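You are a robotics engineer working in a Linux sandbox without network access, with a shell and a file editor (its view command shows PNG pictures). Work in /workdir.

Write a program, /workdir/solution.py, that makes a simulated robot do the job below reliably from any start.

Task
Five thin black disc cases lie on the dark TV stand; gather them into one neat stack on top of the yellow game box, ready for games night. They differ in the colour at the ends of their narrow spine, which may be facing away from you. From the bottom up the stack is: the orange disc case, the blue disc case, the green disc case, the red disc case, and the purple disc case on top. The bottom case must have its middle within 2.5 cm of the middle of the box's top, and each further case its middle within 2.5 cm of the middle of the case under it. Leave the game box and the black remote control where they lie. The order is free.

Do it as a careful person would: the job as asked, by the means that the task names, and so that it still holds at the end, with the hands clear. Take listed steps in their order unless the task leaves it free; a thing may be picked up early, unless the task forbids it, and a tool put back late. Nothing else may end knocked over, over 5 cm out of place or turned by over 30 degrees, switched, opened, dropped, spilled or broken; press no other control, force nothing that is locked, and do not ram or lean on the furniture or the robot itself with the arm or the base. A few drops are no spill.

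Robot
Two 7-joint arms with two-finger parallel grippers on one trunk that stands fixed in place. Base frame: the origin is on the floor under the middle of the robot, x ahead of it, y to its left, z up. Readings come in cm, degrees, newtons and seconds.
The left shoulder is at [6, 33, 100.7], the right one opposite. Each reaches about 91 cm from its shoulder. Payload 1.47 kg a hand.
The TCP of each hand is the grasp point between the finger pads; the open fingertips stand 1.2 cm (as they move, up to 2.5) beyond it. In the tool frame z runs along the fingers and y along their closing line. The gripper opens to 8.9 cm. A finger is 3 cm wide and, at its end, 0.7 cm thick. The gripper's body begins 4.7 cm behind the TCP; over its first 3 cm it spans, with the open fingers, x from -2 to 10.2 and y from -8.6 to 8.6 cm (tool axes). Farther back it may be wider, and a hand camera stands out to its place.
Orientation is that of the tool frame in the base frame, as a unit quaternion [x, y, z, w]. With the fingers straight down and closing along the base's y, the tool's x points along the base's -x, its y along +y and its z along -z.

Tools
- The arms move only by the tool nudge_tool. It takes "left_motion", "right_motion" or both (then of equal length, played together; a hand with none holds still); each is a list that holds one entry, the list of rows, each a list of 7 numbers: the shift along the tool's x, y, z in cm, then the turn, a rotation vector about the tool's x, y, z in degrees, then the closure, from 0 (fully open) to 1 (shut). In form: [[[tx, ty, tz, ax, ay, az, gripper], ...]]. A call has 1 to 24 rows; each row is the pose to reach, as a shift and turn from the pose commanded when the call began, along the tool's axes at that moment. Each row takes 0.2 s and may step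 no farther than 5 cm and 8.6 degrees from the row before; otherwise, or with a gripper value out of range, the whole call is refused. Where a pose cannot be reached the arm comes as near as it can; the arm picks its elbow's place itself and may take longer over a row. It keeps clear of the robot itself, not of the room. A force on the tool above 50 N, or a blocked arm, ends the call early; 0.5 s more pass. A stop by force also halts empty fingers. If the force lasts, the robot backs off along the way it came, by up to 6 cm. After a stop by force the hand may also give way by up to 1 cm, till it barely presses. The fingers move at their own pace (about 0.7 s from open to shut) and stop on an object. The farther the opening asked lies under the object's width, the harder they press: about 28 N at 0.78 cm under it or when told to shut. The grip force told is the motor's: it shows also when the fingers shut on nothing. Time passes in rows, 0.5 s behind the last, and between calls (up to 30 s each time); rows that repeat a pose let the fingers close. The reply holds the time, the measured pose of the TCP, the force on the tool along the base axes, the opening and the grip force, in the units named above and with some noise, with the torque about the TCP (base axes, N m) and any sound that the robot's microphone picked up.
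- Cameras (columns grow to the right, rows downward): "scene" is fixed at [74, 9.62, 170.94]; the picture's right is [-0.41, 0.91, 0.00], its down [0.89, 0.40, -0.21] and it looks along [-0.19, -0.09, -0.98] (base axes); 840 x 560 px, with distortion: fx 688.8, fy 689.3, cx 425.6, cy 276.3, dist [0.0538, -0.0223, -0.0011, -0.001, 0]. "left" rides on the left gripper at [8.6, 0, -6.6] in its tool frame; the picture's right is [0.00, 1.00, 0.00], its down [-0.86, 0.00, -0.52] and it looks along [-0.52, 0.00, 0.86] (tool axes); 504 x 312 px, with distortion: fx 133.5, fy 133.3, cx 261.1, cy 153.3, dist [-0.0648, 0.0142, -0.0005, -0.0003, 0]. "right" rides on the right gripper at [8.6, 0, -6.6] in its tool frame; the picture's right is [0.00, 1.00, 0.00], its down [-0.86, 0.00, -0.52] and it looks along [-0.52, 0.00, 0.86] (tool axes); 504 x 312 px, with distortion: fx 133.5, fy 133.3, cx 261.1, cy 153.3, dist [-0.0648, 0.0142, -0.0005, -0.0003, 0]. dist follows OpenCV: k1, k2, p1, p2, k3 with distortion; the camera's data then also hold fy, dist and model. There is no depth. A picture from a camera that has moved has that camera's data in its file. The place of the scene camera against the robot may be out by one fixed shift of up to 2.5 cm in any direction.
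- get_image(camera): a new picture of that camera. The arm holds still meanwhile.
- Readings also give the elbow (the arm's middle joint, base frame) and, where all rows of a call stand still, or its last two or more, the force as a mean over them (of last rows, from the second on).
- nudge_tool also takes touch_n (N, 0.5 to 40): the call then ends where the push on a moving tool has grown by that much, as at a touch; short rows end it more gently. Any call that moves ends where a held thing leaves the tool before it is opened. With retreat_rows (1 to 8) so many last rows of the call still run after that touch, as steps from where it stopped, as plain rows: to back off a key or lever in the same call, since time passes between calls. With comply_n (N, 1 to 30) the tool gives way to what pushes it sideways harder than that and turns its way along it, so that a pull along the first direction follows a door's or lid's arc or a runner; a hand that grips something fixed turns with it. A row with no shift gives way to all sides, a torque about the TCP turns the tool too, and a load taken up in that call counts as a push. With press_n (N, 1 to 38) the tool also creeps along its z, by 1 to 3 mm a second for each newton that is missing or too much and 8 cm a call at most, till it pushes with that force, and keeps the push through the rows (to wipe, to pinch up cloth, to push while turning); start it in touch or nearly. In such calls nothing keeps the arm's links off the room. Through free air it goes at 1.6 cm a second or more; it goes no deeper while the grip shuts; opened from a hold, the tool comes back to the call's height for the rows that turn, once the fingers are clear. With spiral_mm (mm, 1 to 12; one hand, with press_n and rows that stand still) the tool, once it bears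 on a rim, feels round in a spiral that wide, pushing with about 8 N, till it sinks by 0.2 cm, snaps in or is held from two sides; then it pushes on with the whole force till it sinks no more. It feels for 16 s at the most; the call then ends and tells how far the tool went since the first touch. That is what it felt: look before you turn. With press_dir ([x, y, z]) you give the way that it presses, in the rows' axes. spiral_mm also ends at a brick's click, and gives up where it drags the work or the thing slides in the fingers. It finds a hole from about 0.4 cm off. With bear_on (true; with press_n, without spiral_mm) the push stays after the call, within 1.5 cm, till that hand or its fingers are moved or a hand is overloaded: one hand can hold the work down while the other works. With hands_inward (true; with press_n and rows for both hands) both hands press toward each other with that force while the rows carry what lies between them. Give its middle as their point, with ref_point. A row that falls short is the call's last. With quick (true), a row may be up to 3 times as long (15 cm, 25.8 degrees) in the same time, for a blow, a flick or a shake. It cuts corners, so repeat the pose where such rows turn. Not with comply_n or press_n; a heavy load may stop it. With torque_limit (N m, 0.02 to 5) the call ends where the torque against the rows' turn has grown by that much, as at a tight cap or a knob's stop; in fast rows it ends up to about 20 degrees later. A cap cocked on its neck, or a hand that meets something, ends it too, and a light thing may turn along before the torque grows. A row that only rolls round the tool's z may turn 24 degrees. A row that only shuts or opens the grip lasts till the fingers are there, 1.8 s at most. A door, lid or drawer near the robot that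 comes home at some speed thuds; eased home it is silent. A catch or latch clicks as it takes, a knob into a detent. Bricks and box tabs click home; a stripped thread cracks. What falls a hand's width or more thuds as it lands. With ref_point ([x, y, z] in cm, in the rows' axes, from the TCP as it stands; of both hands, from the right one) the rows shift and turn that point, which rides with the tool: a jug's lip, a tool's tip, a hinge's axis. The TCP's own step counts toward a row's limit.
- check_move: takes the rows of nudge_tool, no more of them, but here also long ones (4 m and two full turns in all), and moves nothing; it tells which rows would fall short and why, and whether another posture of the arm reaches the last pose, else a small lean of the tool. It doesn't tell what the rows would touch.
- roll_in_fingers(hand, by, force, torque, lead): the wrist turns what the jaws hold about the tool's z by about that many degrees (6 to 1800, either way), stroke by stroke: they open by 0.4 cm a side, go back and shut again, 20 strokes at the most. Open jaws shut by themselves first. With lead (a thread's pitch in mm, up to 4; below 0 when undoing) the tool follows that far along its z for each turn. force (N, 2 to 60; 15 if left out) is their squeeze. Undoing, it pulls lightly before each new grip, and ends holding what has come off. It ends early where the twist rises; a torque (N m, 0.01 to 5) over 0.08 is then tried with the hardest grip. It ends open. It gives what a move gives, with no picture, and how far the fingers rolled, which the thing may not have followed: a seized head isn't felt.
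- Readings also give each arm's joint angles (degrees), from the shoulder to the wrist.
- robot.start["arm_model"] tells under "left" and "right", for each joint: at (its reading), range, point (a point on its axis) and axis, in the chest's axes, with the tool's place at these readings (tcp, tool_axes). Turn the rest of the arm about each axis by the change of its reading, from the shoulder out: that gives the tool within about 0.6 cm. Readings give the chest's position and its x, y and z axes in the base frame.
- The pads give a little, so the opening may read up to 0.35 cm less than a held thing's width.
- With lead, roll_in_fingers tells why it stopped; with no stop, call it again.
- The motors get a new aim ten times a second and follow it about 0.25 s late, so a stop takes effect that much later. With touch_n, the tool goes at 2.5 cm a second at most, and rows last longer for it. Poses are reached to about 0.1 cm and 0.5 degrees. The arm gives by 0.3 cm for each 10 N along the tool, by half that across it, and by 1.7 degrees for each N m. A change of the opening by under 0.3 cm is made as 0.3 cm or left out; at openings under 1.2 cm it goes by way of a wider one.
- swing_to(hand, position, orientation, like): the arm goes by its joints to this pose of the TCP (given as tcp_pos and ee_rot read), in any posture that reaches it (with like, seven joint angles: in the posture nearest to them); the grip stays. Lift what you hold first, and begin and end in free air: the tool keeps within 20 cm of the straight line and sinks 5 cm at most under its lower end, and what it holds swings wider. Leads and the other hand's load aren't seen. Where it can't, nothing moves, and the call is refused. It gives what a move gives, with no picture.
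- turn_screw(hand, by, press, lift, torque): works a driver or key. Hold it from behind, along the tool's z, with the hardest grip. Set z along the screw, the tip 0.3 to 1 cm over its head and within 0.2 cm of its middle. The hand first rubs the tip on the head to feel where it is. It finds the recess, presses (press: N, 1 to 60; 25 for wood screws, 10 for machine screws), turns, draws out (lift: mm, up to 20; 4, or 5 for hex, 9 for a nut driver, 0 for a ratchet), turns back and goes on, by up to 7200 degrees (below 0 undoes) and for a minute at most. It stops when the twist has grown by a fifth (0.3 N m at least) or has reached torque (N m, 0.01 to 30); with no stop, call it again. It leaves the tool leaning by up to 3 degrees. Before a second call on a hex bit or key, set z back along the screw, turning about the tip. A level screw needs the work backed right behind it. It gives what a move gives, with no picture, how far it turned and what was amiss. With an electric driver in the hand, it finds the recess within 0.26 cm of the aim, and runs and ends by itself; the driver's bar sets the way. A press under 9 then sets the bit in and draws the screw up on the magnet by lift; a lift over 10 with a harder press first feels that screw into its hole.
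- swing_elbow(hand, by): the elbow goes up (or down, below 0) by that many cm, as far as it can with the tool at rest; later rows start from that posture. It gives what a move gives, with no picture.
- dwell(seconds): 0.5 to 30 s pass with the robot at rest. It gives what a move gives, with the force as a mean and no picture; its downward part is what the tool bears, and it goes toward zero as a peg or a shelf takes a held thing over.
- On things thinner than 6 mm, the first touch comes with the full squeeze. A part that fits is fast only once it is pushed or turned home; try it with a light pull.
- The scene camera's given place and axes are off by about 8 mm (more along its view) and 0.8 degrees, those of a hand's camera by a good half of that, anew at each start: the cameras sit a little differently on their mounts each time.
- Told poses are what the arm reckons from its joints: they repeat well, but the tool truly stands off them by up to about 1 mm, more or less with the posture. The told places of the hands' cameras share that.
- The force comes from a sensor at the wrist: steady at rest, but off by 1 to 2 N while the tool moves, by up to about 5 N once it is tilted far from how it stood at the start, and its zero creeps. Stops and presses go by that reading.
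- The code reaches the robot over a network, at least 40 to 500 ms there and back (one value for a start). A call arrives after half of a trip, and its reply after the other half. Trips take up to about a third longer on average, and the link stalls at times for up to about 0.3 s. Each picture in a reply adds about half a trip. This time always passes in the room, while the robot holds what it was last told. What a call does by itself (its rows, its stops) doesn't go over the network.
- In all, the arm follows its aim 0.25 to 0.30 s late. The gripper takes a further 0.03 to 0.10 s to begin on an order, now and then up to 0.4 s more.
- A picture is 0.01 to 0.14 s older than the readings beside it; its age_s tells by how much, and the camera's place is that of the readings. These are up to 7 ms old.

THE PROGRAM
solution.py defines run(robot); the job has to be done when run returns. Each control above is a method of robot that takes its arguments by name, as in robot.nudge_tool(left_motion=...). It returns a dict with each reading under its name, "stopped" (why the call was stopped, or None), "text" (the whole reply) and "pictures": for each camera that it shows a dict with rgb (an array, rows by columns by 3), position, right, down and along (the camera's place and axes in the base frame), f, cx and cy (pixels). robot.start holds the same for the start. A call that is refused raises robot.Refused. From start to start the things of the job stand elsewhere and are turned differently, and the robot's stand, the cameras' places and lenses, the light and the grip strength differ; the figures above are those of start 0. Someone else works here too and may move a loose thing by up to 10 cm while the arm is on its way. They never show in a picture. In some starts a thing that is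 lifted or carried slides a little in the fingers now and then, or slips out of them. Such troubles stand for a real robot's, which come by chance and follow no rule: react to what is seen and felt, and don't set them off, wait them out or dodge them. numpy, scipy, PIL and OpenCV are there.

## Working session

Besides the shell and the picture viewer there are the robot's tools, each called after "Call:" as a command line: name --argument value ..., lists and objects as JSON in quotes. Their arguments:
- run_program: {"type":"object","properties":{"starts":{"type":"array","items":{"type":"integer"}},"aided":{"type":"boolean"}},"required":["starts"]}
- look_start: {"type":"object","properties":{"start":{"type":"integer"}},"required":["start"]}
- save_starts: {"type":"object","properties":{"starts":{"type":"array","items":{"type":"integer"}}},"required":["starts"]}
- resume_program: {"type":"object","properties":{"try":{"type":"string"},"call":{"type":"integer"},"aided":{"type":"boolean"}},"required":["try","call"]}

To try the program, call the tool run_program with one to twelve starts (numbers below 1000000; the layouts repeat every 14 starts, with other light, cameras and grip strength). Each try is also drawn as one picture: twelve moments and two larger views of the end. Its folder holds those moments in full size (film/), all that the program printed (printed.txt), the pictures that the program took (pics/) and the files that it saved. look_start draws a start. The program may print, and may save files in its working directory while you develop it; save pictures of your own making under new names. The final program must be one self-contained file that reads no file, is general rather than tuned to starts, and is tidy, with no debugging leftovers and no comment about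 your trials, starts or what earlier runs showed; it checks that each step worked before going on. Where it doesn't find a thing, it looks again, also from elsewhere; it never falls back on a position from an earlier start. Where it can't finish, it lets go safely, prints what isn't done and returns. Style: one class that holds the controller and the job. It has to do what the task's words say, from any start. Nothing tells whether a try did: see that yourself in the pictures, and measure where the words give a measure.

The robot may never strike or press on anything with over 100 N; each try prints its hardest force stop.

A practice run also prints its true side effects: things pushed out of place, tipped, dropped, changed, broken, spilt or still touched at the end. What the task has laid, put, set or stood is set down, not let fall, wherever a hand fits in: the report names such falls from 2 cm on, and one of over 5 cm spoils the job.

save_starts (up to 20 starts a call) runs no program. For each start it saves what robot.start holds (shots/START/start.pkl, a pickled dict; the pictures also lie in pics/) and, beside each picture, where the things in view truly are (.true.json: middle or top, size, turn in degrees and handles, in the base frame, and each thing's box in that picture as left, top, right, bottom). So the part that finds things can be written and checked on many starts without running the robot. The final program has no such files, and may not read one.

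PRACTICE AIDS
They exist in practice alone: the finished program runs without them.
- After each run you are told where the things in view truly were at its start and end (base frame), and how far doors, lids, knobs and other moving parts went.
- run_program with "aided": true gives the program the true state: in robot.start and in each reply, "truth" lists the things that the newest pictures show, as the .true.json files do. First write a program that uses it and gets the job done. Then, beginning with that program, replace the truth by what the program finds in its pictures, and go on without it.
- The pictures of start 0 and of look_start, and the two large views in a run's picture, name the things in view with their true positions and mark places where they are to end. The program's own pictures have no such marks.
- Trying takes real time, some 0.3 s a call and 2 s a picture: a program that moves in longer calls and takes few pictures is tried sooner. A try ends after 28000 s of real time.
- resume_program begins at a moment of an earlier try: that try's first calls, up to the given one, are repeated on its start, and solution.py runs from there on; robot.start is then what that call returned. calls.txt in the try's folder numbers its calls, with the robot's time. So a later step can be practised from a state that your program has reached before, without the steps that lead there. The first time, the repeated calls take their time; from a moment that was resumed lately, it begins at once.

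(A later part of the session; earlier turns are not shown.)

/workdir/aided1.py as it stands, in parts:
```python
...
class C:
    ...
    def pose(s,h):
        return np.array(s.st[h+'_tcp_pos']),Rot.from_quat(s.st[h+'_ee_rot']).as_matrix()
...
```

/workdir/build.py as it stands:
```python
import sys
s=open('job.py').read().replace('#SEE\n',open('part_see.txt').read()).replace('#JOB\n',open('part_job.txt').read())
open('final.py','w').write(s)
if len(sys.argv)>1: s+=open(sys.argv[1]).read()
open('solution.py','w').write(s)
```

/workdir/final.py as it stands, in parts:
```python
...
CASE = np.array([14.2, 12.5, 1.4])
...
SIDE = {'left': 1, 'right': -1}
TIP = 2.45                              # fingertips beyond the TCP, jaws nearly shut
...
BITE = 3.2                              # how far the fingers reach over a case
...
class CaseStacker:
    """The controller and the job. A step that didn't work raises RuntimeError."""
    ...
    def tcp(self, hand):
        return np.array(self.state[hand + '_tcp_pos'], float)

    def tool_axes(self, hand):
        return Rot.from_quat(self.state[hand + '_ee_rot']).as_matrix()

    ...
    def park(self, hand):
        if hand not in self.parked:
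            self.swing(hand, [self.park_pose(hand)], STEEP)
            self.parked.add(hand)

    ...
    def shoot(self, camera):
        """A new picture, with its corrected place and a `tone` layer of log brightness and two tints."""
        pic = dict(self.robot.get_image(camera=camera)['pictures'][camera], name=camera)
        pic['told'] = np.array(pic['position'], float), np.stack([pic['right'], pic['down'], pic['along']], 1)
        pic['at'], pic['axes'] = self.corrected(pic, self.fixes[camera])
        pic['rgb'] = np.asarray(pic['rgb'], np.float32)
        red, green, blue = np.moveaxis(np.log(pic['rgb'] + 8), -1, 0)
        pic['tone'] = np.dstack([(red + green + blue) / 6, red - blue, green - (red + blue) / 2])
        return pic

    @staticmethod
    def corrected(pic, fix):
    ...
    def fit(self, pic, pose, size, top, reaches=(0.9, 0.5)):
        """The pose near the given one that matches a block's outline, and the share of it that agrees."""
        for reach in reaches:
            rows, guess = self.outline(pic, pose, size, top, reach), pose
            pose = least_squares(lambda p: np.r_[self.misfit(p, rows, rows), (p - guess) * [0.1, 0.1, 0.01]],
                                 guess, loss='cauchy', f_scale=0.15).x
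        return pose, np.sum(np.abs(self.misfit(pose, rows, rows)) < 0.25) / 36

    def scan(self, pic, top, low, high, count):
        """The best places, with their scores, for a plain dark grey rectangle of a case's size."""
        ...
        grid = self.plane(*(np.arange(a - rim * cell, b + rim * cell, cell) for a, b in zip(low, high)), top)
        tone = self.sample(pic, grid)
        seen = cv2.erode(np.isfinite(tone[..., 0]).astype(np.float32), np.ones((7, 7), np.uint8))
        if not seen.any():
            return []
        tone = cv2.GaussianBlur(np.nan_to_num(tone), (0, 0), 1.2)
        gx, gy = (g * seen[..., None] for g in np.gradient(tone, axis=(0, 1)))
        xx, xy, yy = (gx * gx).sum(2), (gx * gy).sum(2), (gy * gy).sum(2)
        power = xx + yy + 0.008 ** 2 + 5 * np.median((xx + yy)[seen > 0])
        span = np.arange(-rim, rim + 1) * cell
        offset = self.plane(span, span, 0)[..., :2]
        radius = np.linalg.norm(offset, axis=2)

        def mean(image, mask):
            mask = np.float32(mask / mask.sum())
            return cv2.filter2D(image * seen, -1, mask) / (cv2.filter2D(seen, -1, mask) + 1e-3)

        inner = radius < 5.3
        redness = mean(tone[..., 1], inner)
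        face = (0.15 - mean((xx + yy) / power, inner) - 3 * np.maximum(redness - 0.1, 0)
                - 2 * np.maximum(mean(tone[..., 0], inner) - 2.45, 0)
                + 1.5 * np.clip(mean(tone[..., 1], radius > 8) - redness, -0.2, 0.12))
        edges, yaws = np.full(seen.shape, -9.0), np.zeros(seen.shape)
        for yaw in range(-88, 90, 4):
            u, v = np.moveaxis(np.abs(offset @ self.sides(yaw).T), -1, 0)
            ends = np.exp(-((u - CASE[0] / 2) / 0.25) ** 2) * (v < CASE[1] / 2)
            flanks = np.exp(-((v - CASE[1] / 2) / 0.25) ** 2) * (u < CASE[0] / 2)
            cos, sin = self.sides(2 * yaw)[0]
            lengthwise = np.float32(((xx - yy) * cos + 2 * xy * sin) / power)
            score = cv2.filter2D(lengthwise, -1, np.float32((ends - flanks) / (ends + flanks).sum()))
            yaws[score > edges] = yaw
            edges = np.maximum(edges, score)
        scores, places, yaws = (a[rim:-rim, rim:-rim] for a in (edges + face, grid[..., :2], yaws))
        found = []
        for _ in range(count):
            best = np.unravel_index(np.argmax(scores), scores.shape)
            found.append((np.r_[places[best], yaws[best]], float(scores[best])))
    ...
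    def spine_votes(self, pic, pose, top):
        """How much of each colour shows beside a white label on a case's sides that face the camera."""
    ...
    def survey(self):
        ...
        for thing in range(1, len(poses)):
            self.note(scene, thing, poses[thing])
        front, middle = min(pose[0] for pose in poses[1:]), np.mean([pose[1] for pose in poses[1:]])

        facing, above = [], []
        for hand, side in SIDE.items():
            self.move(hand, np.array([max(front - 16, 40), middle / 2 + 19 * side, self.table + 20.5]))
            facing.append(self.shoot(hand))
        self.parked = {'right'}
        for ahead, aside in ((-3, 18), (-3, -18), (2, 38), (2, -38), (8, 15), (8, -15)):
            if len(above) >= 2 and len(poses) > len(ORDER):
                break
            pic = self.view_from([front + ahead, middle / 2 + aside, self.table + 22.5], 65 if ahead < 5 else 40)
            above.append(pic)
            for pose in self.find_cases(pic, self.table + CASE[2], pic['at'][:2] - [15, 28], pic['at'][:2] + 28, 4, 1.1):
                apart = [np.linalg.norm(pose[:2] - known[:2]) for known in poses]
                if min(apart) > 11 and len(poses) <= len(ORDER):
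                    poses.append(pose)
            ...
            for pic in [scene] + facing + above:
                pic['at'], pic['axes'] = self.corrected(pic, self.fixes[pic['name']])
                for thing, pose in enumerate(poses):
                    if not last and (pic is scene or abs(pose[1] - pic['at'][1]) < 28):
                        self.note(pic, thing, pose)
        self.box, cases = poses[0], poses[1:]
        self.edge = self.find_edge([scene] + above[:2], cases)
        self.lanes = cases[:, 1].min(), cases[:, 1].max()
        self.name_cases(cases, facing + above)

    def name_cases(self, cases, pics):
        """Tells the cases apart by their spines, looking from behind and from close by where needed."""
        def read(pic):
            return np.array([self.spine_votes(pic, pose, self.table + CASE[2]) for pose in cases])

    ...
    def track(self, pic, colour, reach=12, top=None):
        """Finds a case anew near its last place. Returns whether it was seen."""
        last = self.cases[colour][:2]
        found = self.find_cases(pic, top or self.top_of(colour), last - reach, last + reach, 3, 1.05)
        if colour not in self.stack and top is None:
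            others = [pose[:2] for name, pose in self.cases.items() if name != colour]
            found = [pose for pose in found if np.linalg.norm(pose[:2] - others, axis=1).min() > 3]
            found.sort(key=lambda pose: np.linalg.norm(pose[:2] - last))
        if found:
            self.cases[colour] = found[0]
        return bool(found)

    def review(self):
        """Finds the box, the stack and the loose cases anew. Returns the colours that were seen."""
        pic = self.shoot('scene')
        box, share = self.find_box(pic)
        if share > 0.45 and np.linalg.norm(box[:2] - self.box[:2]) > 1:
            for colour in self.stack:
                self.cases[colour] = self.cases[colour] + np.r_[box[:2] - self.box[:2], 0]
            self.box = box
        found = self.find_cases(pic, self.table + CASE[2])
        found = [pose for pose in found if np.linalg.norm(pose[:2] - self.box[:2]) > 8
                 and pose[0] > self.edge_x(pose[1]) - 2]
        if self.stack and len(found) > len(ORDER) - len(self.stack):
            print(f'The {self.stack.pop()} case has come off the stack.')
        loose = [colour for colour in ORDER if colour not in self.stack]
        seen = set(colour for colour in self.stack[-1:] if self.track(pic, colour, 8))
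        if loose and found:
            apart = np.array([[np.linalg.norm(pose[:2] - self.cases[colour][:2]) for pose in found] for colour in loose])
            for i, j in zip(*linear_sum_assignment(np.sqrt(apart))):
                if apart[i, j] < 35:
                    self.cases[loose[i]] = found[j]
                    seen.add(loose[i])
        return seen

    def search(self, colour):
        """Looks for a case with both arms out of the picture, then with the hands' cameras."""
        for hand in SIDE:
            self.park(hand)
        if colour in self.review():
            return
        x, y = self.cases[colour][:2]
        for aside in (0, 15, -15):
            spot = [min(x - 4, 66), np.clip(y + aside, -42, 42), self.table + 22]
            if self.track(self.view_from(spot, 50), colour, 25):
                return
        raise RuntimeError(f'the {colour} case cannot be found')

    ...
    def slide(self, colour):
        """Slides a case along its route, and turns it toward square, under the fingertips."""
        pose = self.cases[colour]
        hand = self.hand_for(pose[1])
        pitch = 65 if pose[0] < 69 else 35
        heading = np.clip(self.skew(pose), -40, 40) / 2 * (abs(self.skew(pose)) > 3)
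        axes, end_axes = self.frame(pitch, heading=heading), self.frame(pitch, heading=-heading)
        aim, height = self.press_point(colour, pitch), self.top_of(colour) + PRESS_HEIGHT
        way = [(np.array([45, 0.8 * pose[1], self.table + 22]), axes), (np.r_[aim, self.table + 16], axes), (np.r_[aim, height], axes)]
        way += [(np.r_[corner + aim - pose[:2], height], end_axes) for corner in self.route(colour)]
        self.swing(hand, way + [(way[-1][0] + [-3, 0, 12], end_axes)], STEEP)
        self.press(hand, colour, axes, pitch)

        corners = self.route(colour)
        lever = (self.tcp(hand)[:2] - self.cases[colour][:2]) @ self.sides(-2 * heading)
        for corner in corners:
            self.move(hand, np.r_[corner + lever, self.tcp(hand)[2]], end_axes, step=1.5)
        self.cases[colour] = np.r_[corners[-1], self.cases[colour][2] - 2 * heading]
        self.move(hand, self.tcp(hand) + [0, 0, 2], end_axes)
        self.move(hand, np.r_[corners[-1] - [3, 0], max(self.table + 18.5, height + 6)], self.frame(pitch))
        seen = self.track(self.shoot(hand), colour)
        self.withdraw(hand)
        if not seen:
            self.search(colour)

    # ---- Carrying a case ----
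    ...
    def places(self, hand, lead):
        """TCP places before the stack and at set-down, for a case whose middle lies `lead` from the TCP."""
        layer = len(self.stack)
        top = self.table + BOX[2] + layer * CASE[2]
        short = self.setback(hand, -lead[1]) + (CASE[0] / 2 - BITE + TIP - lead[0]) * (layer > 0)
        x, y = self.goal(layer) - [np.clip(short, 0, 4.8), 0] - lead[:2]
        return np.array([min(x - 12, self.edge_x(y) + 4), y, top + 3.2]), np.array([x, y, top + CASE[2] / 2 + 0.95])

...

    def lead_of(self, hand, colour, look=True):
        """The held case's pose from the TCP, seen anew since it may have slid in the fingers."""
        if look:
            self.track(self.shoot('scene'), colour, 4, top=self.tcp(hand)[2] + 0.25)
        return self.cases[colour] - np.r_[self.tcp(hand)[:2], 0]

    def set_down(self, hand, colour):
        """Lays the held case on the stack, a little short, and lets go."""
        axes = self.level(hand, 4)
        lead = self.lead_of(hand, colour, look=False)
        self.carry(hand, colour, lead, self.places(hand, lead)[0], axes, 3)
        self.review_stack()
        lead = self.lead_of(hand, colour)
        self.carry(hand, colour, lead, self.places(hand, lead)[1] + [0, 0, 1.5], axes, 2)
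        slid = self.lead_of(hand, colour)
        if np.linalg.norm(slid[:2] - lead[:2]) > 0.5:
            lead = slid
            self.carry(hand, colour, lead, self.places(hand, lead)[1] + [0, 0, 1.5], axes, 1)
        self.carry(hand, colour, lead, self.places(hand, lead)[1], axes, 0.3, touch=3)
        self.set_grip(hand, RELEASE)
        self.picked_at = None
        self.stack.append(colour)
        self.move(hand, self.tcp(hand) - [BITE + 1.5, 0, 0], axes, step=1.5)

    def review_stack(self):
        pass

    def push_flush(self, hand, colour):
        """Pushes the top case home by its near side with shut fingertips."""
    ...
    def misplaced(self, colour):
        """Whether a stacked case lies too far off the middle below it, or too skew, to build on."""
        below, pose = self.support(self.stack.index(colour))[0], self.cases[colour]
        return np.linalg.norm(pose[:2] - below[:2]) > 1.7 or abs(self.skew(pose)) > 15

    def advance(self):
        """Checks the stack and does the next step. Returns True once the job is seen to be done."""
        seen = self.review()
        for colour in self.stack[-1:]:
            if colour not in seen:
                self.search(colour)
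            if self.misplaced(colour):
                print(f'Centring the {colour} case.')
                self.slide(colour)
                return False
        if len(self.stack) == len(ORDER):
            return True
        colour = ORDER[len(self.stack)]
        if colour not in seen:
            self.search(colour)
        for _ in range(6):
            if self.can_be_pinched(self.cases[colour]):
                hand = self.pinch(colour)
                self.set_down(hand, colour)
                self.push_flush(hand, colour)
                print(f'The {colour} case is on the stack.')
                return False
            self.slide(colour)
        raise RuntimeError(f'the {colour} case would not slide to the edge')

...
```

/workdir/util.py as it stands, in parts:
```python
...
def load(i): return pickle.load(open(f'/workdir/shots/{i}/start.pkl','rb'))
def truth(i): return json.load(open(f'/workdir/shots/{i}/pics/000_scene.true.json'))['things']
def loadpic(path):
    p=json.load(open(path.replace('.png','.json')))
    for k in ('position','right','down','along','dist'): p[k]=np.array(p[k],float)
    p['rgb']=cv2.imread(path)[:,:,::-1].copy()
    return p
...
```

```bash
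cd /workdir && python3 - <<'E'
s=open('part_job.txt').read()
def rep(a,b):
    global s
    assert s.count(a)==1,(s.count(a),a)
    s=s.replace(a,b)
rep("        self.parked = {'right'}\n","")
rep("        self.name_cases(cases, facing + above)\n","        self.name_cases(cases, facing + above)\n        for hand in SIDE:\n            self.park(hand)\n")
rep('''    def review(self):
        """Finds the box, the stack and the loose cases anew. Returns the colours that were seen."""
        pic = self.shoot('scene')
        box, share''','''    def track_box(self, pic):
        """Follows the box, with what lies on it, if it has been moved."""
        box, share''')
rep('''            self.box = box
        found = self''','''            self.box = box

    def review(self):
        """Finds the box, the stack and the loose cases anew. Returns the colours that were seen."""
        pic = self.shoot('scene')
        self.track_box(pic)
        found = self''')
rep('''        if colour in self.review():
            return
''','''        if colour in self.review():
            return True
''')
rep('''colour, 25):
                return
        raise RuntimeError(f'the {colour} case cannot be found')''','''colour, 25):
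                return True
        return False''')
rep('''hands' cameras."""''','''hands' cameras."""''')
rep('''        if not seen:
            self.search(colour)
''','''        if not seen and not self.search(colour):
            raise RuntimeError(f'the {colour} case cannot be found')
''')
rep("(CASE[0] / 2 - BITE + TIP - lead[0]) * (layer > 0)","CASE[0] / 2 - BITE + TIP - lead[0]")
rep('''    def lead_of(self, hand, colour, look=True):
        """The held case's pose from the TCP, seen anew since it may have slid in the fingers."""
        if look:
            self.track(self.shoot('scene'), colour, 4, top=self.tcp(hand)[2] + 0.25)
''','''    def lead_of(self, hand, colour, pic=None):
        """The held case's pose from the TCP; found anew in a picture, as it may slide in the fingers."""
        if pic:
            self.track(pic, colour, 4, top=self.tcp(hand)[2] + 0.25)
''')
rep("self.lead_of(hand, colour, look=False)","self.lead_of(hand, colour)")
rep('''        self.review_stack()
        lead = self.lead_of(hand, colour)
''','''        pic = self.shoot('scene')
        self.track_box(pic)
        for below in self.stack[-1:]:
            if self.track(pic, below, 8) and self.misplaced(below):
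                raise RuntimeError(f'the {below} case has been moved')
        lead = self.lead_of(hand, colour, pic)
''')
rep("slid = self.lead_of(hand, colour)","slid = self.lead_of(hand, colour, self.shoot('scene'))")
rep('''    def review_stack(self):
        pass

''','')
rep('''            if colour not in seen:
                self.search(colour)
            if self.misplaced''','''            if colour not in seen and not self.search(colour):
                raise RuntimeError(f'the {colour} case cannot be found')
            if self.misplaced''')
rep('''        if colour not in seen:
            self.search(colour)
        for _''','''        if colour not in seen and not self.search(colour):
            if np.linalg.norm(self.cases[colour][:2] - self.box[:2]) > 10:
                raise RuntimeError(f'the {colour} case cannot be found')
            self.stack.append(colour)       # it may have fallen on the stack: the touch in slide() tells
            self.track(self.shoot('scene'), colour, 8)
            self.slide(colour)
            return False
        for _''')
open('part_job.txt','w').write(s)
E
python3 build.py dev.txt && cat > t3.py <<'E'
# offline: replay hand pictures through track at low hover, and the planner on all slots
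from util import *; import final,glob,time
from final import *
np.set_printoptions(precision=2,suppress=True,linewidth=200)
class R:
    start=load(0)
    def get_image(s,camera): return {'pictures':{camera:loadpic(s.f)}}
r=R(); S=CaseStacker(r); S.table=67.6
for d in sorted(glob.glob('runs/008_start*')):
    T=[t for t in truth(int(d.split('start')[1])%14) if t['name']=='disc case'][0]['centre']
    fs=[f for f in sorted(glob.glob(f'{d}/pics/*.png')) if 'scene' not in f and '000_' not in f][4:7]
    o=[]
    for f in fs[:2]:
        r.f=f; p=S.shoot(f[:-4].split('_')[-1])
        sc=S.scan(p,69,np.array(T[:2])-12,np.array(T[:2])+12,2)
        o.append(' '.join('%.2f+%.2f%s'%(s,S.fit(p,g,CASE,69)[1],np.round(S.fit(p,g,CASE,69)[0]-[*T[:2],0],1)) for g,s in sc))
    r.f=fs[2]; p=S.shoot(fs[2][:-4].split('_')[-1])
    print(d[9:],' | '.join(o),S.spine_votes(p,np.array([T[0]-4.9,T[1],0]),69))
E
timeout 300 python3 t3.py
```

```text
start14 0.50+0.61[ 0.4 -0.4  0.1] 0.33+0.33[  7.9  -1.1 -71.2] | 0.98+0.89[-5.  -0.3  0.2] 0.29+0.25[ 2.  -0.2  0. ] [1.22 0.   0.   0.04 0.  ]
start16 0.57+0.86[ 0.1 -0.1  0.3] 0.30+0.25[ 3.8 -5.5 82.1] | 1.03+1.00[-4.7  0.  -0.2] 0.44+0.33[ 2.5 -0.3 -5.8] [1.66 0.   0.   0.08 0.  ]
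start18 0.58+0.83[0.3 0.2 0.5] 0.26+0.44[6.8 0.2 0.6] | 0.98+0.97[-4.6  0.3 -0.6] 0.30+0.28[ 2.7  0.2 -1.1] [1.53 0.58 0.   0.04 0.  ]
start19 0.54+0.86[-0.   0.   0.2] 0.41+0.39[  4.8   5.8 -83.6] | 1.01+0.97[-4.9  0.   0.3] 0.41+0.33[ 3.1  1.2 15.3] [0.83 0.   0.   0.02 0.  ]
start20 0.56+0.83[ 0.3 -0.1  1.1] 0.41+0.50[  5.1   5.  -73.1] | 0.94+1.00[-4.7  0.2  0.6] 0.39+0.28[ 3.2  1.2 18. ] [1.48 0.   0.   0.03 0.  ]
start22 0.56+0.81[ 0.2 -0.2  0.7] 0.18+0.36[-11.9 -11.1  51.8] | 0.98+1.00[-4.7 -0.   0.2] 0.25+0.42[-11.1  -0.   -0.5] [1.52 0.05 0.   0.04 0.  ]
start23 0.49+0.61[ 0.7 -0.2  3.1] 0.41+0.39[7.9 0.3 0.7] | 0.97+0.92[-4.4  0.4 -0. ] 0.36+0.56[  0.2 -12.    2. ] [0.74 0.   0.   0.   0.  ]
start24 0.60+0.89[ 0.2 -0.3  0.5] 0.31+0.42[ 5.7  3.7 74.3] | 0.98+0.97[-4.6 -0.2 -0.4] 0.40+0.28[2.7 0.2 4.9] [1.55 0.   0.   0.05 0.  ]
```

```bash
cd /workdir && python3 - <<'E'
s=open('part_see.txt').read()
def rep(a,b):
    global s
    assert s.count(a)==1,(s.count(a),a)
    s=s.replace(a,b)
rep('''        inner = radius < 5.3
''','''        inner = radius < 5.3
        grain = sum(((g - cv2.GaussianBlur(g, (0, 0), 3)) ** 2).sum(2) for g in (gx, gy))    # blind to soft glare
''')
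rep("face = (0.15 - mean((xx + yy) / power, inner)","face = (0.15 - 1.5 * mean(grain / (grain + noise), inner)")
rep("power = xx + yy + 0.008 ** 2 + 5 * np.median((xx + yy)[seen > 0])","noise = 0.008 ** 2 + 5 * np.median((xx + yy)[seen > 0])")
rep("2 * xy * sin) / power)","2 * xy * sin) / (xx + yy + noise))")
rep('''        return pic

''','''        if camera in SIDE:
            pic['tone'][self.finger_mask(pic, self.state[camera + '_finger_gap'])] = np.nan
        return pic

    def finger_mask(self, pic, gap):
        """The pixels in which a hand's camera sees its own fingers and palm."""
        hand, mask = pic['name'], np.zeros(pic['rgb'].shape[:2], np.uint8)
        blocks = [((-2, 2), (-6, 6), (-6, -4.7))]
        for side in (1, -1):
            blocks.append(((-1.6, 1.6), side * (gap / 2 + np.array([-0.1, 0.9])), (-2.5, TIP - gap ** 2 / 70)))
            blocks.append(((-1.8, 1.8), side * (gap / 2 + np.array([-0.1, 2.8])), (-5, -1.2)))
        for block in blocks:
            corners = self.tcp(hand) + np.array(np.meshgrid(*block)).reshape(3, -1).T @ self.tool_axes(hand).T
            local = (corners - pic['at']) @ pic['axes']
            pixels = local[:, :2] / np.maximum(local[:, 2:], 1) * pic['f'] + [pic['cx'], pic['cy']]
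            cv2.fillConvexPoly(mask, cv2.convexHull(np.int32(pixels)), 1)
        return mask > 0

''')
open('part_see.txt','w').write(s)
s=open('part_job.txt').read()
rep("            found.sort(key=lambda pose: np.linalg.norm(pose[:2] - last))\n","")
open('part_job.txt','w').write(s)
s=open('t3.py').read()
rep("def get_image(s,camera): return {'pictures':{camera:loadpic(s.f)}}","""def get_image(s,camera):
        p=loadpic(s.f)
        if camera!='scene':
            Rc=np.stack([p['right'],p['down'],p['along']],1)@np.array([[0,1,0],[-.857,0,-.515],[-.515,0,.857]])
            S.state=dict(S.state); S.state[camera+'_ee_rot']=Rot.from_matrix(Rc).as_quat(); S.state[camera+'_tcp_pos']=p['position']-Rc@[8.6,0,-6.6]; S.state[camera+'_finger_gap']=6.2
        return {'pictures':{camera:p}}""")
rep("        sc=S.scan","        if 'start16' in d or 'start23' in d: im=p['rgb'][...,::-1].copy(); im[np.isnan(p['tone'][...,0]),2]+=70; ims.append(im)\n        sc=S.scan")
rep("r=R();","ims=[]; r=R();")
s+="""    r.f=d+'/pics/016_scene.png'; p=S.shoot('scene'); print('     scene',' '.join('%.2f+%.2f'%(s,S.fit(p,g,CASE,69)[1]) for g,s in S.scan(p,69,(42,-58),(105,58),7)))
cv2.imwrite('v/a.png',np.vstack([np.hstack(ims[:2]),np.hstack(ims[2:])]))
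"""
open('t3.py','w').write(s)
E
python3 build.py dev.txt; timeout 300 python3 t3.py
```

```text
start14 0.56+0.31[-0.1 -0.2  1.1] 0.37+0.03[-12.3 -11.7  86.6] | 0.96+0.83[-5.  -0.3  0.3] 0.29+0.25[ 2.  -0.2  0. ] [1.22 0.   0.   0.04 0.  ]
     scene 1.15+1.00 1.13+0.83 1.13+0.83 1.12+0.81 1.11+1.00 0.58+0.50 0.38+0.03
start16 0.66+0.53[ 0.1 -0.   0.2] 0.33+0.17[ -7.9 -11.5 -42.6] | 1.01+0.94[-4.8  0.  -0.1] 0.44+0.28[ 2.4 -0.3 -5.3] [1.66 0.   0.   0.08 0.  ]
     scene 1.10+1.00 1.10+0.97 1.10+0.94 1.09+1.00 1.01+0.89 0.46+0.17 0.42+0.36
start18 0.67+0.56[ 0.2  0.2 -0.2] 0.38+0.11[-12.6 -13.7  87. ] | 0.95+0.92[-4.6  0.3 -0.5] 0.29+0.28[ 2.7  0.2 -1.1] [1.53 0.58 0.   0.04 0.  ]
     scene 1.16+1.00 1.11+1.00 1.11+1.00 1.11+1.00 1.10+1.00 0.51+0.44 0.46+0.17
start19 0.63+0.56[-0.  -0.   0.6] 0.42+0.33[  4.7   5.8 -85.5] | 1.01+0.97[-4.9  0.  -0.1] 0.43+0.33[ 3.1  1.2 15.3] [0.83 0.   0.   0.02 0.  ]
     scene 1.14+0.81 1.11+1.00 1.10+1.00 1.09+1.00 1.04+1.00 0.49+0.31 0.45+0.17
start20 0.62+0.56[ 0.3 -0.   0.8] 0.41+0.39[  5.1   5.  -72.1] | 0.94+0.94[-4.7  0.2  0.6] 0.41+0.28[ 3.2  1.2 18. ] [1.48 0.   0.   0.03 0.  ]
     scene 1.07+1.00 1.05+0.75 1.04+0.92 1.03+0.97 0.99+0.89 0.48+0.22 0.41+0.11
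start22 0.65+0.56[ 0.2 -0.2  0.7] 0.38+0.03[-12.1 -11.9  83.6] | 0.99+0.97[-4.7 -0.   0.2] 0.24+0.39[2.8 0.  2. ] [1.52 0.05 0.   0.04 0.  ]
     scene 1.10+0.97 1.09+1.00 1.07+1.00 1.06+0.97 1.03+0.86 0.45+0.22 0.45+0.28
start23 0.59+0.39[ 0.5  0.2 -0.5] 0.44+0.31[  8.4  -0.2 -76. ] | 0.96+0.89[-4.4  0.4 -0. ] 0.30+0.31[2.1 0.5 1. ] [0.74 0.   0.   0.   0.  ]
     scene 1.04+1.00 1.01+0.94 1.00+1.00 0.98+0.97 0.90+0.86 0.47+0.36 0.45+0.28
start24 0.65+0.50[ 0.3 -0.4  1.6] 0.37+0.08[-12.8 -13.5  86.3] | 0.95+0.94[-4.6 -0.2 -0.3] 0.40+0.28[2.7 0.2 4.9] [1.55 0.   0.   0.05 0.  ]
     scene 1.13+1.00 1.11+0.86 1.11+0.75 1.09+1.00 1.03+0.78 0.46+0.17 0.44+0.11[ WARN:0@9.422] global loadsave.cpp:1063 imwrite_ Unsupported depth image for selected encoder is fallbacked to CV_8U.
```

View /workdir/v/a.png

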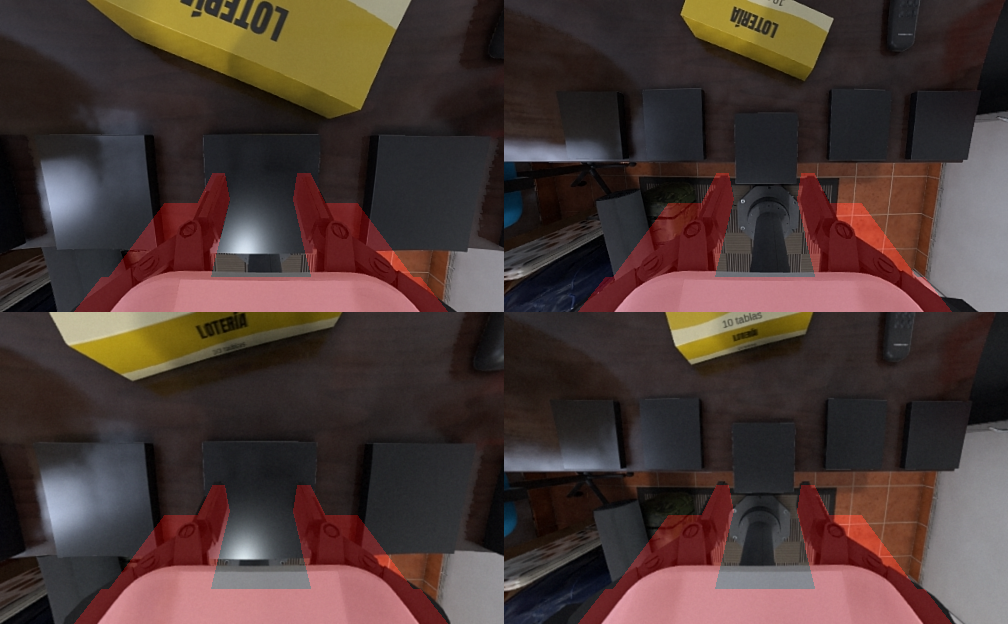

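```bash
cd /workdir && python3 - <<'E'
s=open('part_see.txt').read()
a=s.index("        if camera in SIDE:\n            pic['tone']"); b=s.index("        return mask > 0\n")+len("        return mask > 0\n")
s=s[:a]+"        return pic\n"+s[b:]
s=s.replace("least=1.2)","least=1.3)")
open('part_see.txt','w').write(s)
E
python3 build.py dev.txt; timeout 300 python3 t3.py 2>/dev/null | grep -v scene
```

```text
start14 0.67+0.61[ 0.4 -0.4  0.1] 0.34+0.33[  7.9  -1.1 -71.2] | 0.96+0.89[-5.  -0.3  0.2] 0.32+0.25[ 2.  -0.2  0. ] [1.22 0.   0.   0.04 0.  ]
start16 0.73+0.86[ 0.1 -0.1  0.3] 0.32+0.25[ 3.8 -5.5 82.1] | 1.02+1.00[-4.7  0.  -0.2] 0.47+0.33[ 2.5 -0.3 -5.8] [1.66 0.   0.   0.08 0.  ]
start18 0.76+0.83[0.3 0.2 0.5] 0.26+0.44[6.8 0.2 0.6] | 0.96+0.97[-4.6  0.3 -0.6] 0.32+0.28[ 2.7  0.2 -1.1] [1.53 0.58 0.   0.04 0.  ]
start19 0.69+0.86[-0.   0.   0.2] 0.45+0.39[  4.8   5.8 -83.6] | 1.00+0.97[-4.9  0.   0.3] 0.45+0.33[ 3.1  1.2 15.3] [0.83 0.   0.   0.02 0.  ]
start20 0.71+0.83[ 0.3 -0.1  1.1] 0.44+0.50[  5.1   5.  -73.1] | 0.93+1.00[-4.7  0.2  0.6] 0.42+0.28[ 3.2  1.2 18. ] [1.48 0.   0.   0.03 0.  ]
start22 0.73+0.81[ 0.2 -0.2  0.7] 0.21+0.22[ -7.2  -0.7 -17.7] | 0.97+1.00[-4.7 -0.   0.2] 0.27+0.39[2.8 0.  2. ] [1.52 0.05 0.   0.04 0.  ]
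start23 0.64+0.53[ 0.5  0.2 -0.8] 0.44+0.39[8.  0.2 1.1] | 0.95+0.92[-4.4  0.4 -0. ] 0.33+0.31[2.1 0.5 1. ] [0.74 0.   0.   0.   0.  ]
start24 0.75+0.89[ 0.2 -0.3  0.5] 0.31+0.42[ 5.7  3.7 74.3] | 0.96+0.97[-4.6 -0.2 -0.4] 0.42+0.28[2.7 0.2 4.9] [1.55 0.   0.   0.05 0.  ]
```

Call:
run_program --starts '[28,30,32,37]' --aided true

```text
start 28: the program ran to its end; ended at 479 s after 243 calls; force stops 0; side effects: none; picture: runs/009_start28/film.png
truly, at the start (base frame, cm): disc case middle [63.0, 1.7, 68.3], turned 90.0 degrees; board game box middle [84.0, 3.5, 70.1], turned 117.0 degrees; disc case middle [63.0, 20.7, 68.3], turned 90.0 degrees; disc case middle [63.0, -17.3, 68.3], turned 90.0 degrees; disc case middle [63.0, -35.3, 68.3], turned -90.0 degrees; disc case middle [63.0, 38.7, 68.3], turned 90.0 degrees
truly, at the end (base frame, cm): disc case middle [84.2, 3.9, 73.3], turned -178.0 degrees; board game box middle [84.0, 3.5, 70.1], turned 117.0 degrees; disc case middle [84.2, 3.7, 74.7], turned -178.0 degrees; disc case middle [63.2, -17.0, 68.3], turned 88.0 degrees; disc case middle [63.0, -35.3, 68.3], turned -90.0 degrees; disc case middle [63.0, 38.7, 68.3], turned 90.0 degrees
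truly, parts that move: router front aerial turns from 0 (shut) to 75 (open) degrees: 0 at the start, 0 to 0 on the way, 0 at the end; power strip switch slides from 0 (shut) to 12 (open) mm: 12 at the start, 12 to 12 on the way, 12 at the end; backup battery power button slides from 0 (shut) to 3 (open) mm: -0 at the start, -0 to -0 on the way, -0 at the end; backup battery test button slides from 0 (shut) to 3 (open) mm: -0 at the start, -0 to -0 on the way, -0 at the end
Setback: the fingertips found no hold on the green case.
Setback: the fingertips found no hold on the green case.
Setback: the fingertips found no hold on the green case.
Setback: the fingertips found no hold on the green case.
Setback: the fingertips found no hold on the green case.
Not done: not stacked are green, red, purple.

start 30: the program ran to its end; ended at 1050 s after 575 calls; force stops 0; side effects: none; picture: runs/009_start30/film.png
truly, at the start (base frame, cm): disc case middle [58.0, 1.7, 68.3], turned 90.0 degrees; board game box middle [75.6, 3.4, 70.1], turned 68.0 degrees; disc case middle [58.0, 20.7, 68.3], turned 90.0 degrees; disc case middle [58.0, -17.3, 68.3], turned 90.0 degrees; disc case middle [58.0, -35.3, 68.3], turned -90.0 degrees; disc case middle [58.0, 38.7, 68.3], turned 90.0 degrees; remote control middle [82.0, -25.0, 68.5], turned -90.0 degrees
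truly, at the end (base frame, cm): disc case middle [74.7, 4.2, 73.3], turned -9.0 degrees; board game box middle [75.6, 3.4, 70.1], turned 68.0 degrees; disc case middle [75.5, 3.7, 74.7], turned -1.0 degrees; disc case middle [76.0, 3.6, 76.1], turned -2.0 degrees; disc case middle [71.8, 3.9, 77.5], turned -2.0 degrees; disc case middle [58.0, 38.7, 68.3], turned 90.0 degrees
truly, parts that move: router front aerial turns from 0 (shut) to 75 (open) degrees: 0 at the start, 0 to 0 on the way, 0 at the end; backup battery power button slides from 0 (shut) to 3 (open) mm: -0 at the start, -0 to -0 on the way, -0 at the end; backup battery test button slides from 0 (shut) to 3 (open) mm: -0 at the start, -0 to -0 on the way, -0 at the end
Centring the orange case.
Centring the orange case.
Centring the orange case.
Centring the orange case.
Centring the red case.
Centring the red case.
Centring the red case.
Centring the red case.
Centring the red case.
Centring the red case.
Centring the red case.
Centring the red case.
Centring the red case.
Centring the red case.
Centring the red case.
Centring the red case.
Centring the red case.
Centring the red case.
Centring the red case.
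Centring the red case.
Centring the red case.
Centring the red case.
Centring the red case.
Centring the red case.
Centring the red case.
Centring the red case.
Not done: not stacked are purple.

start 32: the program ran to its end; ended at 334 s after 206 calls; force stops 0; side effects: none; picture: runs/009_start32/film.png
truly, at the start (base frame, cm): disc case middle [58.0, 1.7, 68.3], turned 90.0 degrees; board game box middle [81.3, 6.2, 70.1], turned -132.0 degrees; disc case middle [58.0, 20.7, 68.3], turned 90.0 degrees; disc case middle [58.0, -17.3, 68.3], turned 90.0 degrees; disc case middle [58.0, -35.3, 68.3], turned -90.0 degrees; disc case middle [58.0, 38.7, 68.3], turned 90.0 degrees; remote control middle [82.0, -25.0, 68.5], turned -90.0 degrees
truly, at the end (base frame, cm): disc case middle [81.4, 6.0, 73.3], turned -69.0 degrees; board game box middle [81.3, 6.2, 70.1], turned -132.0 degrees; disc case middle [81.4, 6.2, 74.7], turned -71.0 degrees; disc case middle [81.5, 6.2, 76.1], turned -71.0 degrees; disc case middle [81.4, 6.3, 77.5], turned -71.0 degrees; disc case middle [53.3, 38.6, 68.3], turned 0.0 degrees
truly, parts that move: router front aerial turns from 0 (shut) to 75 (open) degrees: 0 at the start, 0 to 0 on the way, 0 at the end; backup battery power button slides from 0 (shut) to 3 (open) mm: -0 at the start, -0 to -0 on the way, -0 at the end; backup battery test button slides from 0 (shut) to 3 (open) mm: -0 at the start, -0 to -0 on the way, -0 at the end; router power button slides from 0 (shut) to 3 (open) mm: -0 at the start, -0 to -0 on the way, -0 at the end
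Setback: the left hand fell short of [43.4 38.6 76.3].
Setback: the left hand fell short of [43.4 38.6 76.3].
Setback: the left hand fell short of [43.4 38.6 76.3].
Setback: the left hand fell short of [43.4 38.6 76.3].
Setback: the left hand fell short of [43.4 38.6 76.3].
Not done: not stacked are purple.

start 37: the program ran to its end; ended at 433 s after 225 calls; force stops 0; side effects: none; picture: runs/009_start37/film.png
truly, at the start (base frame, cm): disc case middle [58.0, -3.3, 68.3], turned 90.0 degrees; board game box middle [79.6, 1.1, 70.1], turned -76.0 degrees; disc case middle [58.0, 15.7, 68.3], turned 90.0 degrees; disc case middle [58.0, -22.3, 68.3], turned 90.0 degrees; disc case middle [58.0, -40.3, 68.3], turned -90.0 degrees; disc case middle [58.0, 33.7, 68.3], turned 90.0 degrees; remote control middle [82.0, -30.0, 68.5], turned -90.0 degrees
truly, at the end (base frame, cm): disc case middle [79.6, 1.1, 73.3], turned 157.0 degrees; board game box middle [79.6, 1.1, 70.1], turned -76.0 degrees; disc case middle [79.7, 0.9, 74.7], turned 163.0 degrees; disc case middle [79.7, 1.1, 76.1], turned 164.0 degrees; disc case middle [53.0, -40.2, 68.3], turned 0.0 degrees; disc case middle [58.0, 33.7, 68.3], turned 90.0 degrees
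truly, parts that move: router front aerial turns from 0 (shut) to 75 (open) degrees: 0 at the start, 0 to 0 on the way, 0 at the end; router power button slides from 0 (shut) to 3 (open) mm: -0 at the start, -0 to -0 on the way, -0 at the end; router pairing button slides from 0 (shut) to 3 (open) mm: -0 at the start, -0 to -0 on the way, -0 at the end; backup battery power button slides from 0 (shut) to 3 (open) mm: -0 at the start, -0 to -0 on the way, -0 at the end; backup battery test button slides from 0 (shut) to 3 (open) mm: -0 at the start, -0 to -0 on the way, -0 at the end
Setback: the blue case would not slide to the edge.
Setback: the right hand fell short of [ 43.2 -40.2  76.3].
Setback: the right hand fell short of [ 42.6 -32.3  83.8].
Setback: the right hand fell short of [ 42.3 -32.2  84.1].
Setback: the right hand fell short of [ 42.  -32.2  84.2].
Setback: the right hand fell short of [ 43.4 -39.9  76.3].
Setback: the right hand fell short of [ 42.7 -32.1  83.8].
Not done: not stacked are red, purple.
```

```bash
cd /workdir && sed -n 1,75p runs/009_start28/log.txt | cut -c1-190; echo ......; grep -n -m1 -B32 "Setback" runs/009_start28/log.txt | cut -c1-170
```

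```text
  2 l [39.99 22.03 97.63] e0.04 [0.1, 0.0, -0.2] gap 8.88  
  4 r [ 40.02 -22.02  88.45] e0.07 [-0.1, 0.2, 0.2] gap 8.88  
    box (array([ 83.26,   3.6 , 117.57]), np.float64(1.0))
    find scene 1.08+1.00[ 62.2 -35.2  -0. ] 1.08+0.94[62.2  1.8  0. ] 1.08+0.92[62.2 20.7  0. ] 1.06+1.00[ 62.2 -17.2  -0. ] 1.04+0.81[62.2 38.6 -0.5] 0.48+0.19[ 86.  -49.7 -90.3] 0.47+0.33[
  7 l [46.2  19.85 87.07] e0.03 [0.1, -0.1, 0.0] gap 8.88  
  9 r [ 46.24 -18.12  87.05] e0.03 [-0.2, 0.2, -0.2] gap 8.88  
  swing right [ 39.01 -39.98  91.5 ] [65.2, -39.8, -55.3, 145.8, 124.6, -45.3, -133.9]
  swing left [44.97 15.15 88.5 ] [73.5, -16.1, -48.4, 149.4, -53.2, 27.5, 68.9]
  20 l [59.28 18.88 89.16] e0.13 [-0.1, 0.3, 0.3] gap 8.88  
  23 l [44.93 14.95 88.4 ] e0.22 [-0.7, -0.1, 0.1] gap 8.88  
    find left 1.04+0.97[63.2  1.7 -0.4] 1.03+0.97[63.3 38.7 -0.4] 1.02+0.78[63.3 20.7 -0.4]
  swing left [38.94 39.98 91.57] [86.9, 31.1, -126.9, 146.4, -120.9, -48.5, 100.2]
  swing right [ 44.99 -13.68  88.5 ] [-12.3, 15.4, 59.5, 124.7, 127.8, -40.3, -96.7]
  32 r [ 59.28 -17.11  89.03] e0.08 [-0.1, 0.5, -0.1] gap 8.88  
  34 r [ 44.9  -13.89  88.46] e0.23 [0.1, -0.1, -0.6] gap 8.88  
    find right 1.08+0.92[ 62.6 -35.   -0.7] 1.02+0.72[62.8  2.5 -1.1] 1.01+0.75[ 62.5 -16.9   0.3] 0.47+0.39[ 69.8 -35.3  -2.5]
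table 67.05574618865428 edge [ 0.  55.3] box [ 84.08   3.42 117.36] {'scene': array([ 0.21,  0.31, -0.17,  0.05,  0.37,  0.03]), 'left': array([ 0.02,  0.01, -0.19, -0.04,  0.11, -0.06]), 'r
[[ 63.1  -35.06  -0.37]
 [ 63.11 -17.17   0.36]
 [ 63.18   1.76   0.02]
 [ 63.2   20.61  -0.25]
 [ 63.27  38.43  -0.39]]
[[0.08 0.   0.   2.76 0.  ]
 [0.   0.   2.21 0.   0.  ]
 [2.85 0.   0.   0.06 0.  ]
 [0.   2.56 0.   0.   0.  ]
 [0.   0.   0.   0.   1.81]]
  swing right [ 39.   -39.99  92.08] [66.8, -41.7, -55.5, 145.2, 123.6, -47.7, -133.2]
    box (array([ 84.09,   3.4 , 117.41]), np.float64(1.0))
    find scene 1.10+1.00[ 63.1 -35.1  -0.1] 1.07+0.97[63.2  1.8 -0.1] 1.06+0.94[ 63.1 -17.1  -0.1] 1.05+0.97[63.2 20.6 -0.2] 1.03+0.83[63.3 38.4 -0.3] 0.47+0.19[ 87.  -49.6 -91. ] 0.45+0.17[
  swing left [44.97  1.44 89.14] [63.5, 2.6, -20.9, 133.7, -33.5, 29.2, 70.1]
  46 l [64.74  1.77 81.97] e0.12 [-0.6, 0.2, 0.0] gap 6.21  
  51 l [64.61  1.81 72.7 ] e0.08 [-0.6, 0.2, -0.2] gap 6.21  
  54 l [64.7   1.72 71.57] e1.42 [-0.7, 0.3, 0.4] gap 6.21 stopped in row 8 (left hand): the force on the tool changed  
    find left 0.57+0.72[64.2  2.5 89.2]
    TRACK orange True [64.24  2.49 89.15] true [63.1  1.6 68.3] err [1.14 0.89]
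  56 l [64.74  1.76 71.56] e0.20 [-1.0, 0.6, 2.8] gap 6.21  
  58 l [58.73  1.79 71.57] e0.05 [0.3, 0.1, 2.3] gap 6.21  
  59 l [58.64  1.79 73.33] e0.26 [-0.8, 0.3, -0.3] gap 6.21  
  61 l [55.08  2.43 86.13] e0.14 [-0.8, 0.6, -0.1] gap 6.21  
    find left 0.91+0.86[57.3  1.6 -0. ]
    TRACK orange True [57.33  1.6  -0.02] true [57.1  1.7 68.3] err [ 0.23 -0.1 ]
  63 l [55.13  2.48 86.24] e0.13 [-0.7, 0.4, -0.3] gap 6.21  
  64 l [52.32  2.38 87.65] e0.06 [-0.6, 0.3, -0.2] gap 6.21  
  swing left [44.97  1.26 89.69] [68.2, 2.2, -25.2, 133.2, -32.9, 30.0, 69.6]
  68 l [58.82  1.73 82.62] e0.14 [-0.8, 0.3, -0.3] gap 6.21  
  72 l [58.89  1.57 73.3 ] e0.08 [-0.7, 0.3, 0.0] gap 6.21  
  75 l [58.86  1.56 71.54] e0.77 [-0.6, 0.5, 0.2] gap 6.21 stopped in row 10 (left hand): the force on the tool changed  
    find left 0.47+0.25[ 45.8  -6.2 -52.9] 0.46+0.44[59.   0.3 90.2]
    TRACK orange False [57.33  1.6  -0.02] true [57.1  1.7 68.3] err [ 0.23 -0.1 ]
  78 l [58.72  1.67 82.7 ] e0.13 [-0.7, 0.5, -0.4] gap 6.21  
  79 l [58.88  1.58 82.62] e0.07 [-0.5, -0.4, -0.1] gap 6.21  
    find left 0.83+0.64[57.4  1.6 -0.7]
    TRACK orange True [57.44  1.61 -0.74] true [57.1  1.7 68.3] err [ 0.34 -0.09]
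  85 l [58.85  1.56 73.28] e0.05 [-0.7, 0.3, -0.1] gap 6.21  
  88 l [58.8   1.56 71.6 ] e0.83 [-0.5, 0.3, 0.0] gap 6.21 stopped in row 10 (left hand): the force on the tool changed  
    find left 0.47+0.47[58.9  0.3 89.7] 0.45+0.25[ 45.7  -6.  -52.4]
    TRACK orange False [57.44  1.61 -0.74] true [57.2  1.7 68.3] err [ 0.24 -0.09]
  90 l [58.85  1.51 71.59] e0.20 [-1.4, 0.6, 3.0] gap 6.21  
  91 l [59.7   1.72 71.56] e0.23 [-0.7, 1.2, 3.5] gap 6.21  
  92 l [59.51  1.61 73.28] e0.36 [-0.5, 0.3, -0.2] gap 6.21  
  94 l [55.24  1.68 86.25] e0.11 [-0.8, 0.2, -0.2] gap 6.21  
    find left 0.92+0.92[58.2  1.7  1.1]
    TRACK orange True [58.17  1.71  1.09] true [57.9  1.8 68.3] err [ 0.27 -0.09]
  96 l [55.26  1.66 86.24] e0.03 [-0.5, 0.4, -0.3] gap 6.21  
  97 l [52.28  1.73 87.64] e0.06 [-0.7, 0.7, 0.0] gap 6.21  
  swing left [51.93 -1.23 86.66] [25.4, 19.5, 24.5, 128.2, -112.6, 52.1, -129.0]
  104 l [48.25 -1.86 76.38] e0.08 [-1.5, 0.5, -0.1] gap 4.47  
  105 l [48.19 -1.77 69.17] e0.09 [-1.4, 0.7, -0.2] gap 4.47  
    find scene 0.94+0.92[58.3  1.6  0.9] 0.41+0.42[ 63.1 -10.8   1.5]
    TRACK orange True [58.27  1.64  0.92] true [57.9  1.8 68.3] err [ 0.37 -0.16]
    votes [1.24 0.   0.   0.04 0.  ]
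  109 l [51.94 -1.85 68.34] e0.04 [-1.9, 0.7, -0.4] gap 4.47  
  111 l [51.94 -1.85 68.37] e0.03 [-1.6, 0.4, 0.1] gap 1.41  
  113 l [51.89 -1.79 75.27] e0.11 [-1.8, 0.6, -1.1] gap 1.41  
......
151-    find scene 0.97+0.86[84.1  3.2  2.1] 0.44+0.47[90.7  3.2 -0.3]
152-    TRACK blue True [84.12  3.21  2.08] true [84.2  3.7 74.7] err [-0.08 -0.49]
153-  swing left [39.02 40.03 92.64] [-74.1, -22.0, 39.8, 142.4, -135.5, -41.4, 115.6]
154-  swing right [ 45.03 -13.74  89.66] [-6.6, 12.0, 51.5, 122.5, 135.4, -39.1, -104.5]
155-  228 r [ 64.62 -17.27  82.49] e0.20 [-0.3, 0.0, -0.7] gap 6.21  
156-  233 r [ 64.65 -17.11  73.33] e0.13 [0.0, 0.2, 0.1] gap 6.21  
157-  236 r [ 64.77 -17.2   71.61] e0.84 [-0.6, 0.2, 0.6] gap 6.21 stopped in row 10 (right hand): the force on the tool changed  
158-    find right 0.60+0.81[ 63.8 -19.4 -90.9]
159-    TRACK green True [ 63.79 -19.4  -90.91] true [ 63.  -17.3  68.3] err [ 0.79 -2.1 ]
160-  238 r [ 64.65 -17.18  82.69] e0.06 [-0.2, 0.1, -0.2] gap 6.21  
161-  240 r [ 65.29 -19.38  82.64] e0.03 [-0.3, 0.1, 0.0] gap 6.21  
162-    find right 0.80+0.69[ 63.3 -17.2  -0.2]
163-    TRACK green True [ 63.34 -17.22  -0.16] true [ 63.  -17.3  68.3] err [0.34 0.08]
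164-  242 r [ 64.86 -17.2   82.65] e0.03 [-0.5, 0.6, -0.1] gap 6.21  
165-    find right 0.89+0.58[ 63.1 -17.2  -0.8]
166-    TRACK green True [ 63.14 -17.19  -0.81] true [ 63.  -17.3  68.3] err [0.14 0.11]
167-  247 r [ 64.82 -17.29  73.31] e0.08 [-0.3, 0.1, 0.1] gap 6.21  
168-  250 r [ 64.83 -17.22  71.61] e0.84 [-0.9, -0.2, 0.4] gap 6.21 stopped in row 10 (right hand): the force on the tool changed  
169-    find right 0.58+0.69[ 63.8 -19.4 -90.7]
170-    TRACK green True [ 63.82 -19.43 -90.74] true [ 63.1 -17.2  68.3] err [ 0.72 -2.23]
171-  253 r [ 64.81 -17.27  82.6 ] e0.09 [-0.1, 0.2, -0.5] gap 6.21  
172-  254 r [ 65.39 -19.45  82.78] e0.13 [0.0, 0.4, -0.1] gap 6.21  
173-    find right 0.82+0.75[ 63.4 -17.2  -0.9]
174-    TRACK green True [ 63.37 -17.19  -0.86] true [ 63.1 -17.2  68.3] err [0.27 0.01]
175-  257 r [ 64.89 -17.22  82.55] e0.13 [-0.3, 0.1, 0.1] gap 6.21  
176-    find right 0.85+0.58[ 63.2 -17.2  -0.3]
177-    TRACK green True [ 63.19 -17.18  -0.28] true [ 63.1 -17.2  68.3] err [0.09 0.02]
178-  263 r [ 64.9  -17.23  73.29] e0.06 [-0.3, 0.0, -0.3] gap 6.21  
179-  266 r [ 64.91 -17.12  71.6 ] e0.83 [-0.5, 0.2, 0.5] gap 6.21 stopped in row 9 (right hand): the force on the tool changed  
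180-    find right 0.62+0.75[ 63.9 -19.4 -90.6]
181-    TRACK green True [ 63.93 -19.39 -90.57] true [ 63.1 -17.2  68.3] err [ 0.83 -2.19]
182-  268 r [ 64.8  -17.26  82.72] e0.11 [0.0, 0.0, -0.1] gap 6.21  
183:Setback: the fingertips found no hold on the green case.
```

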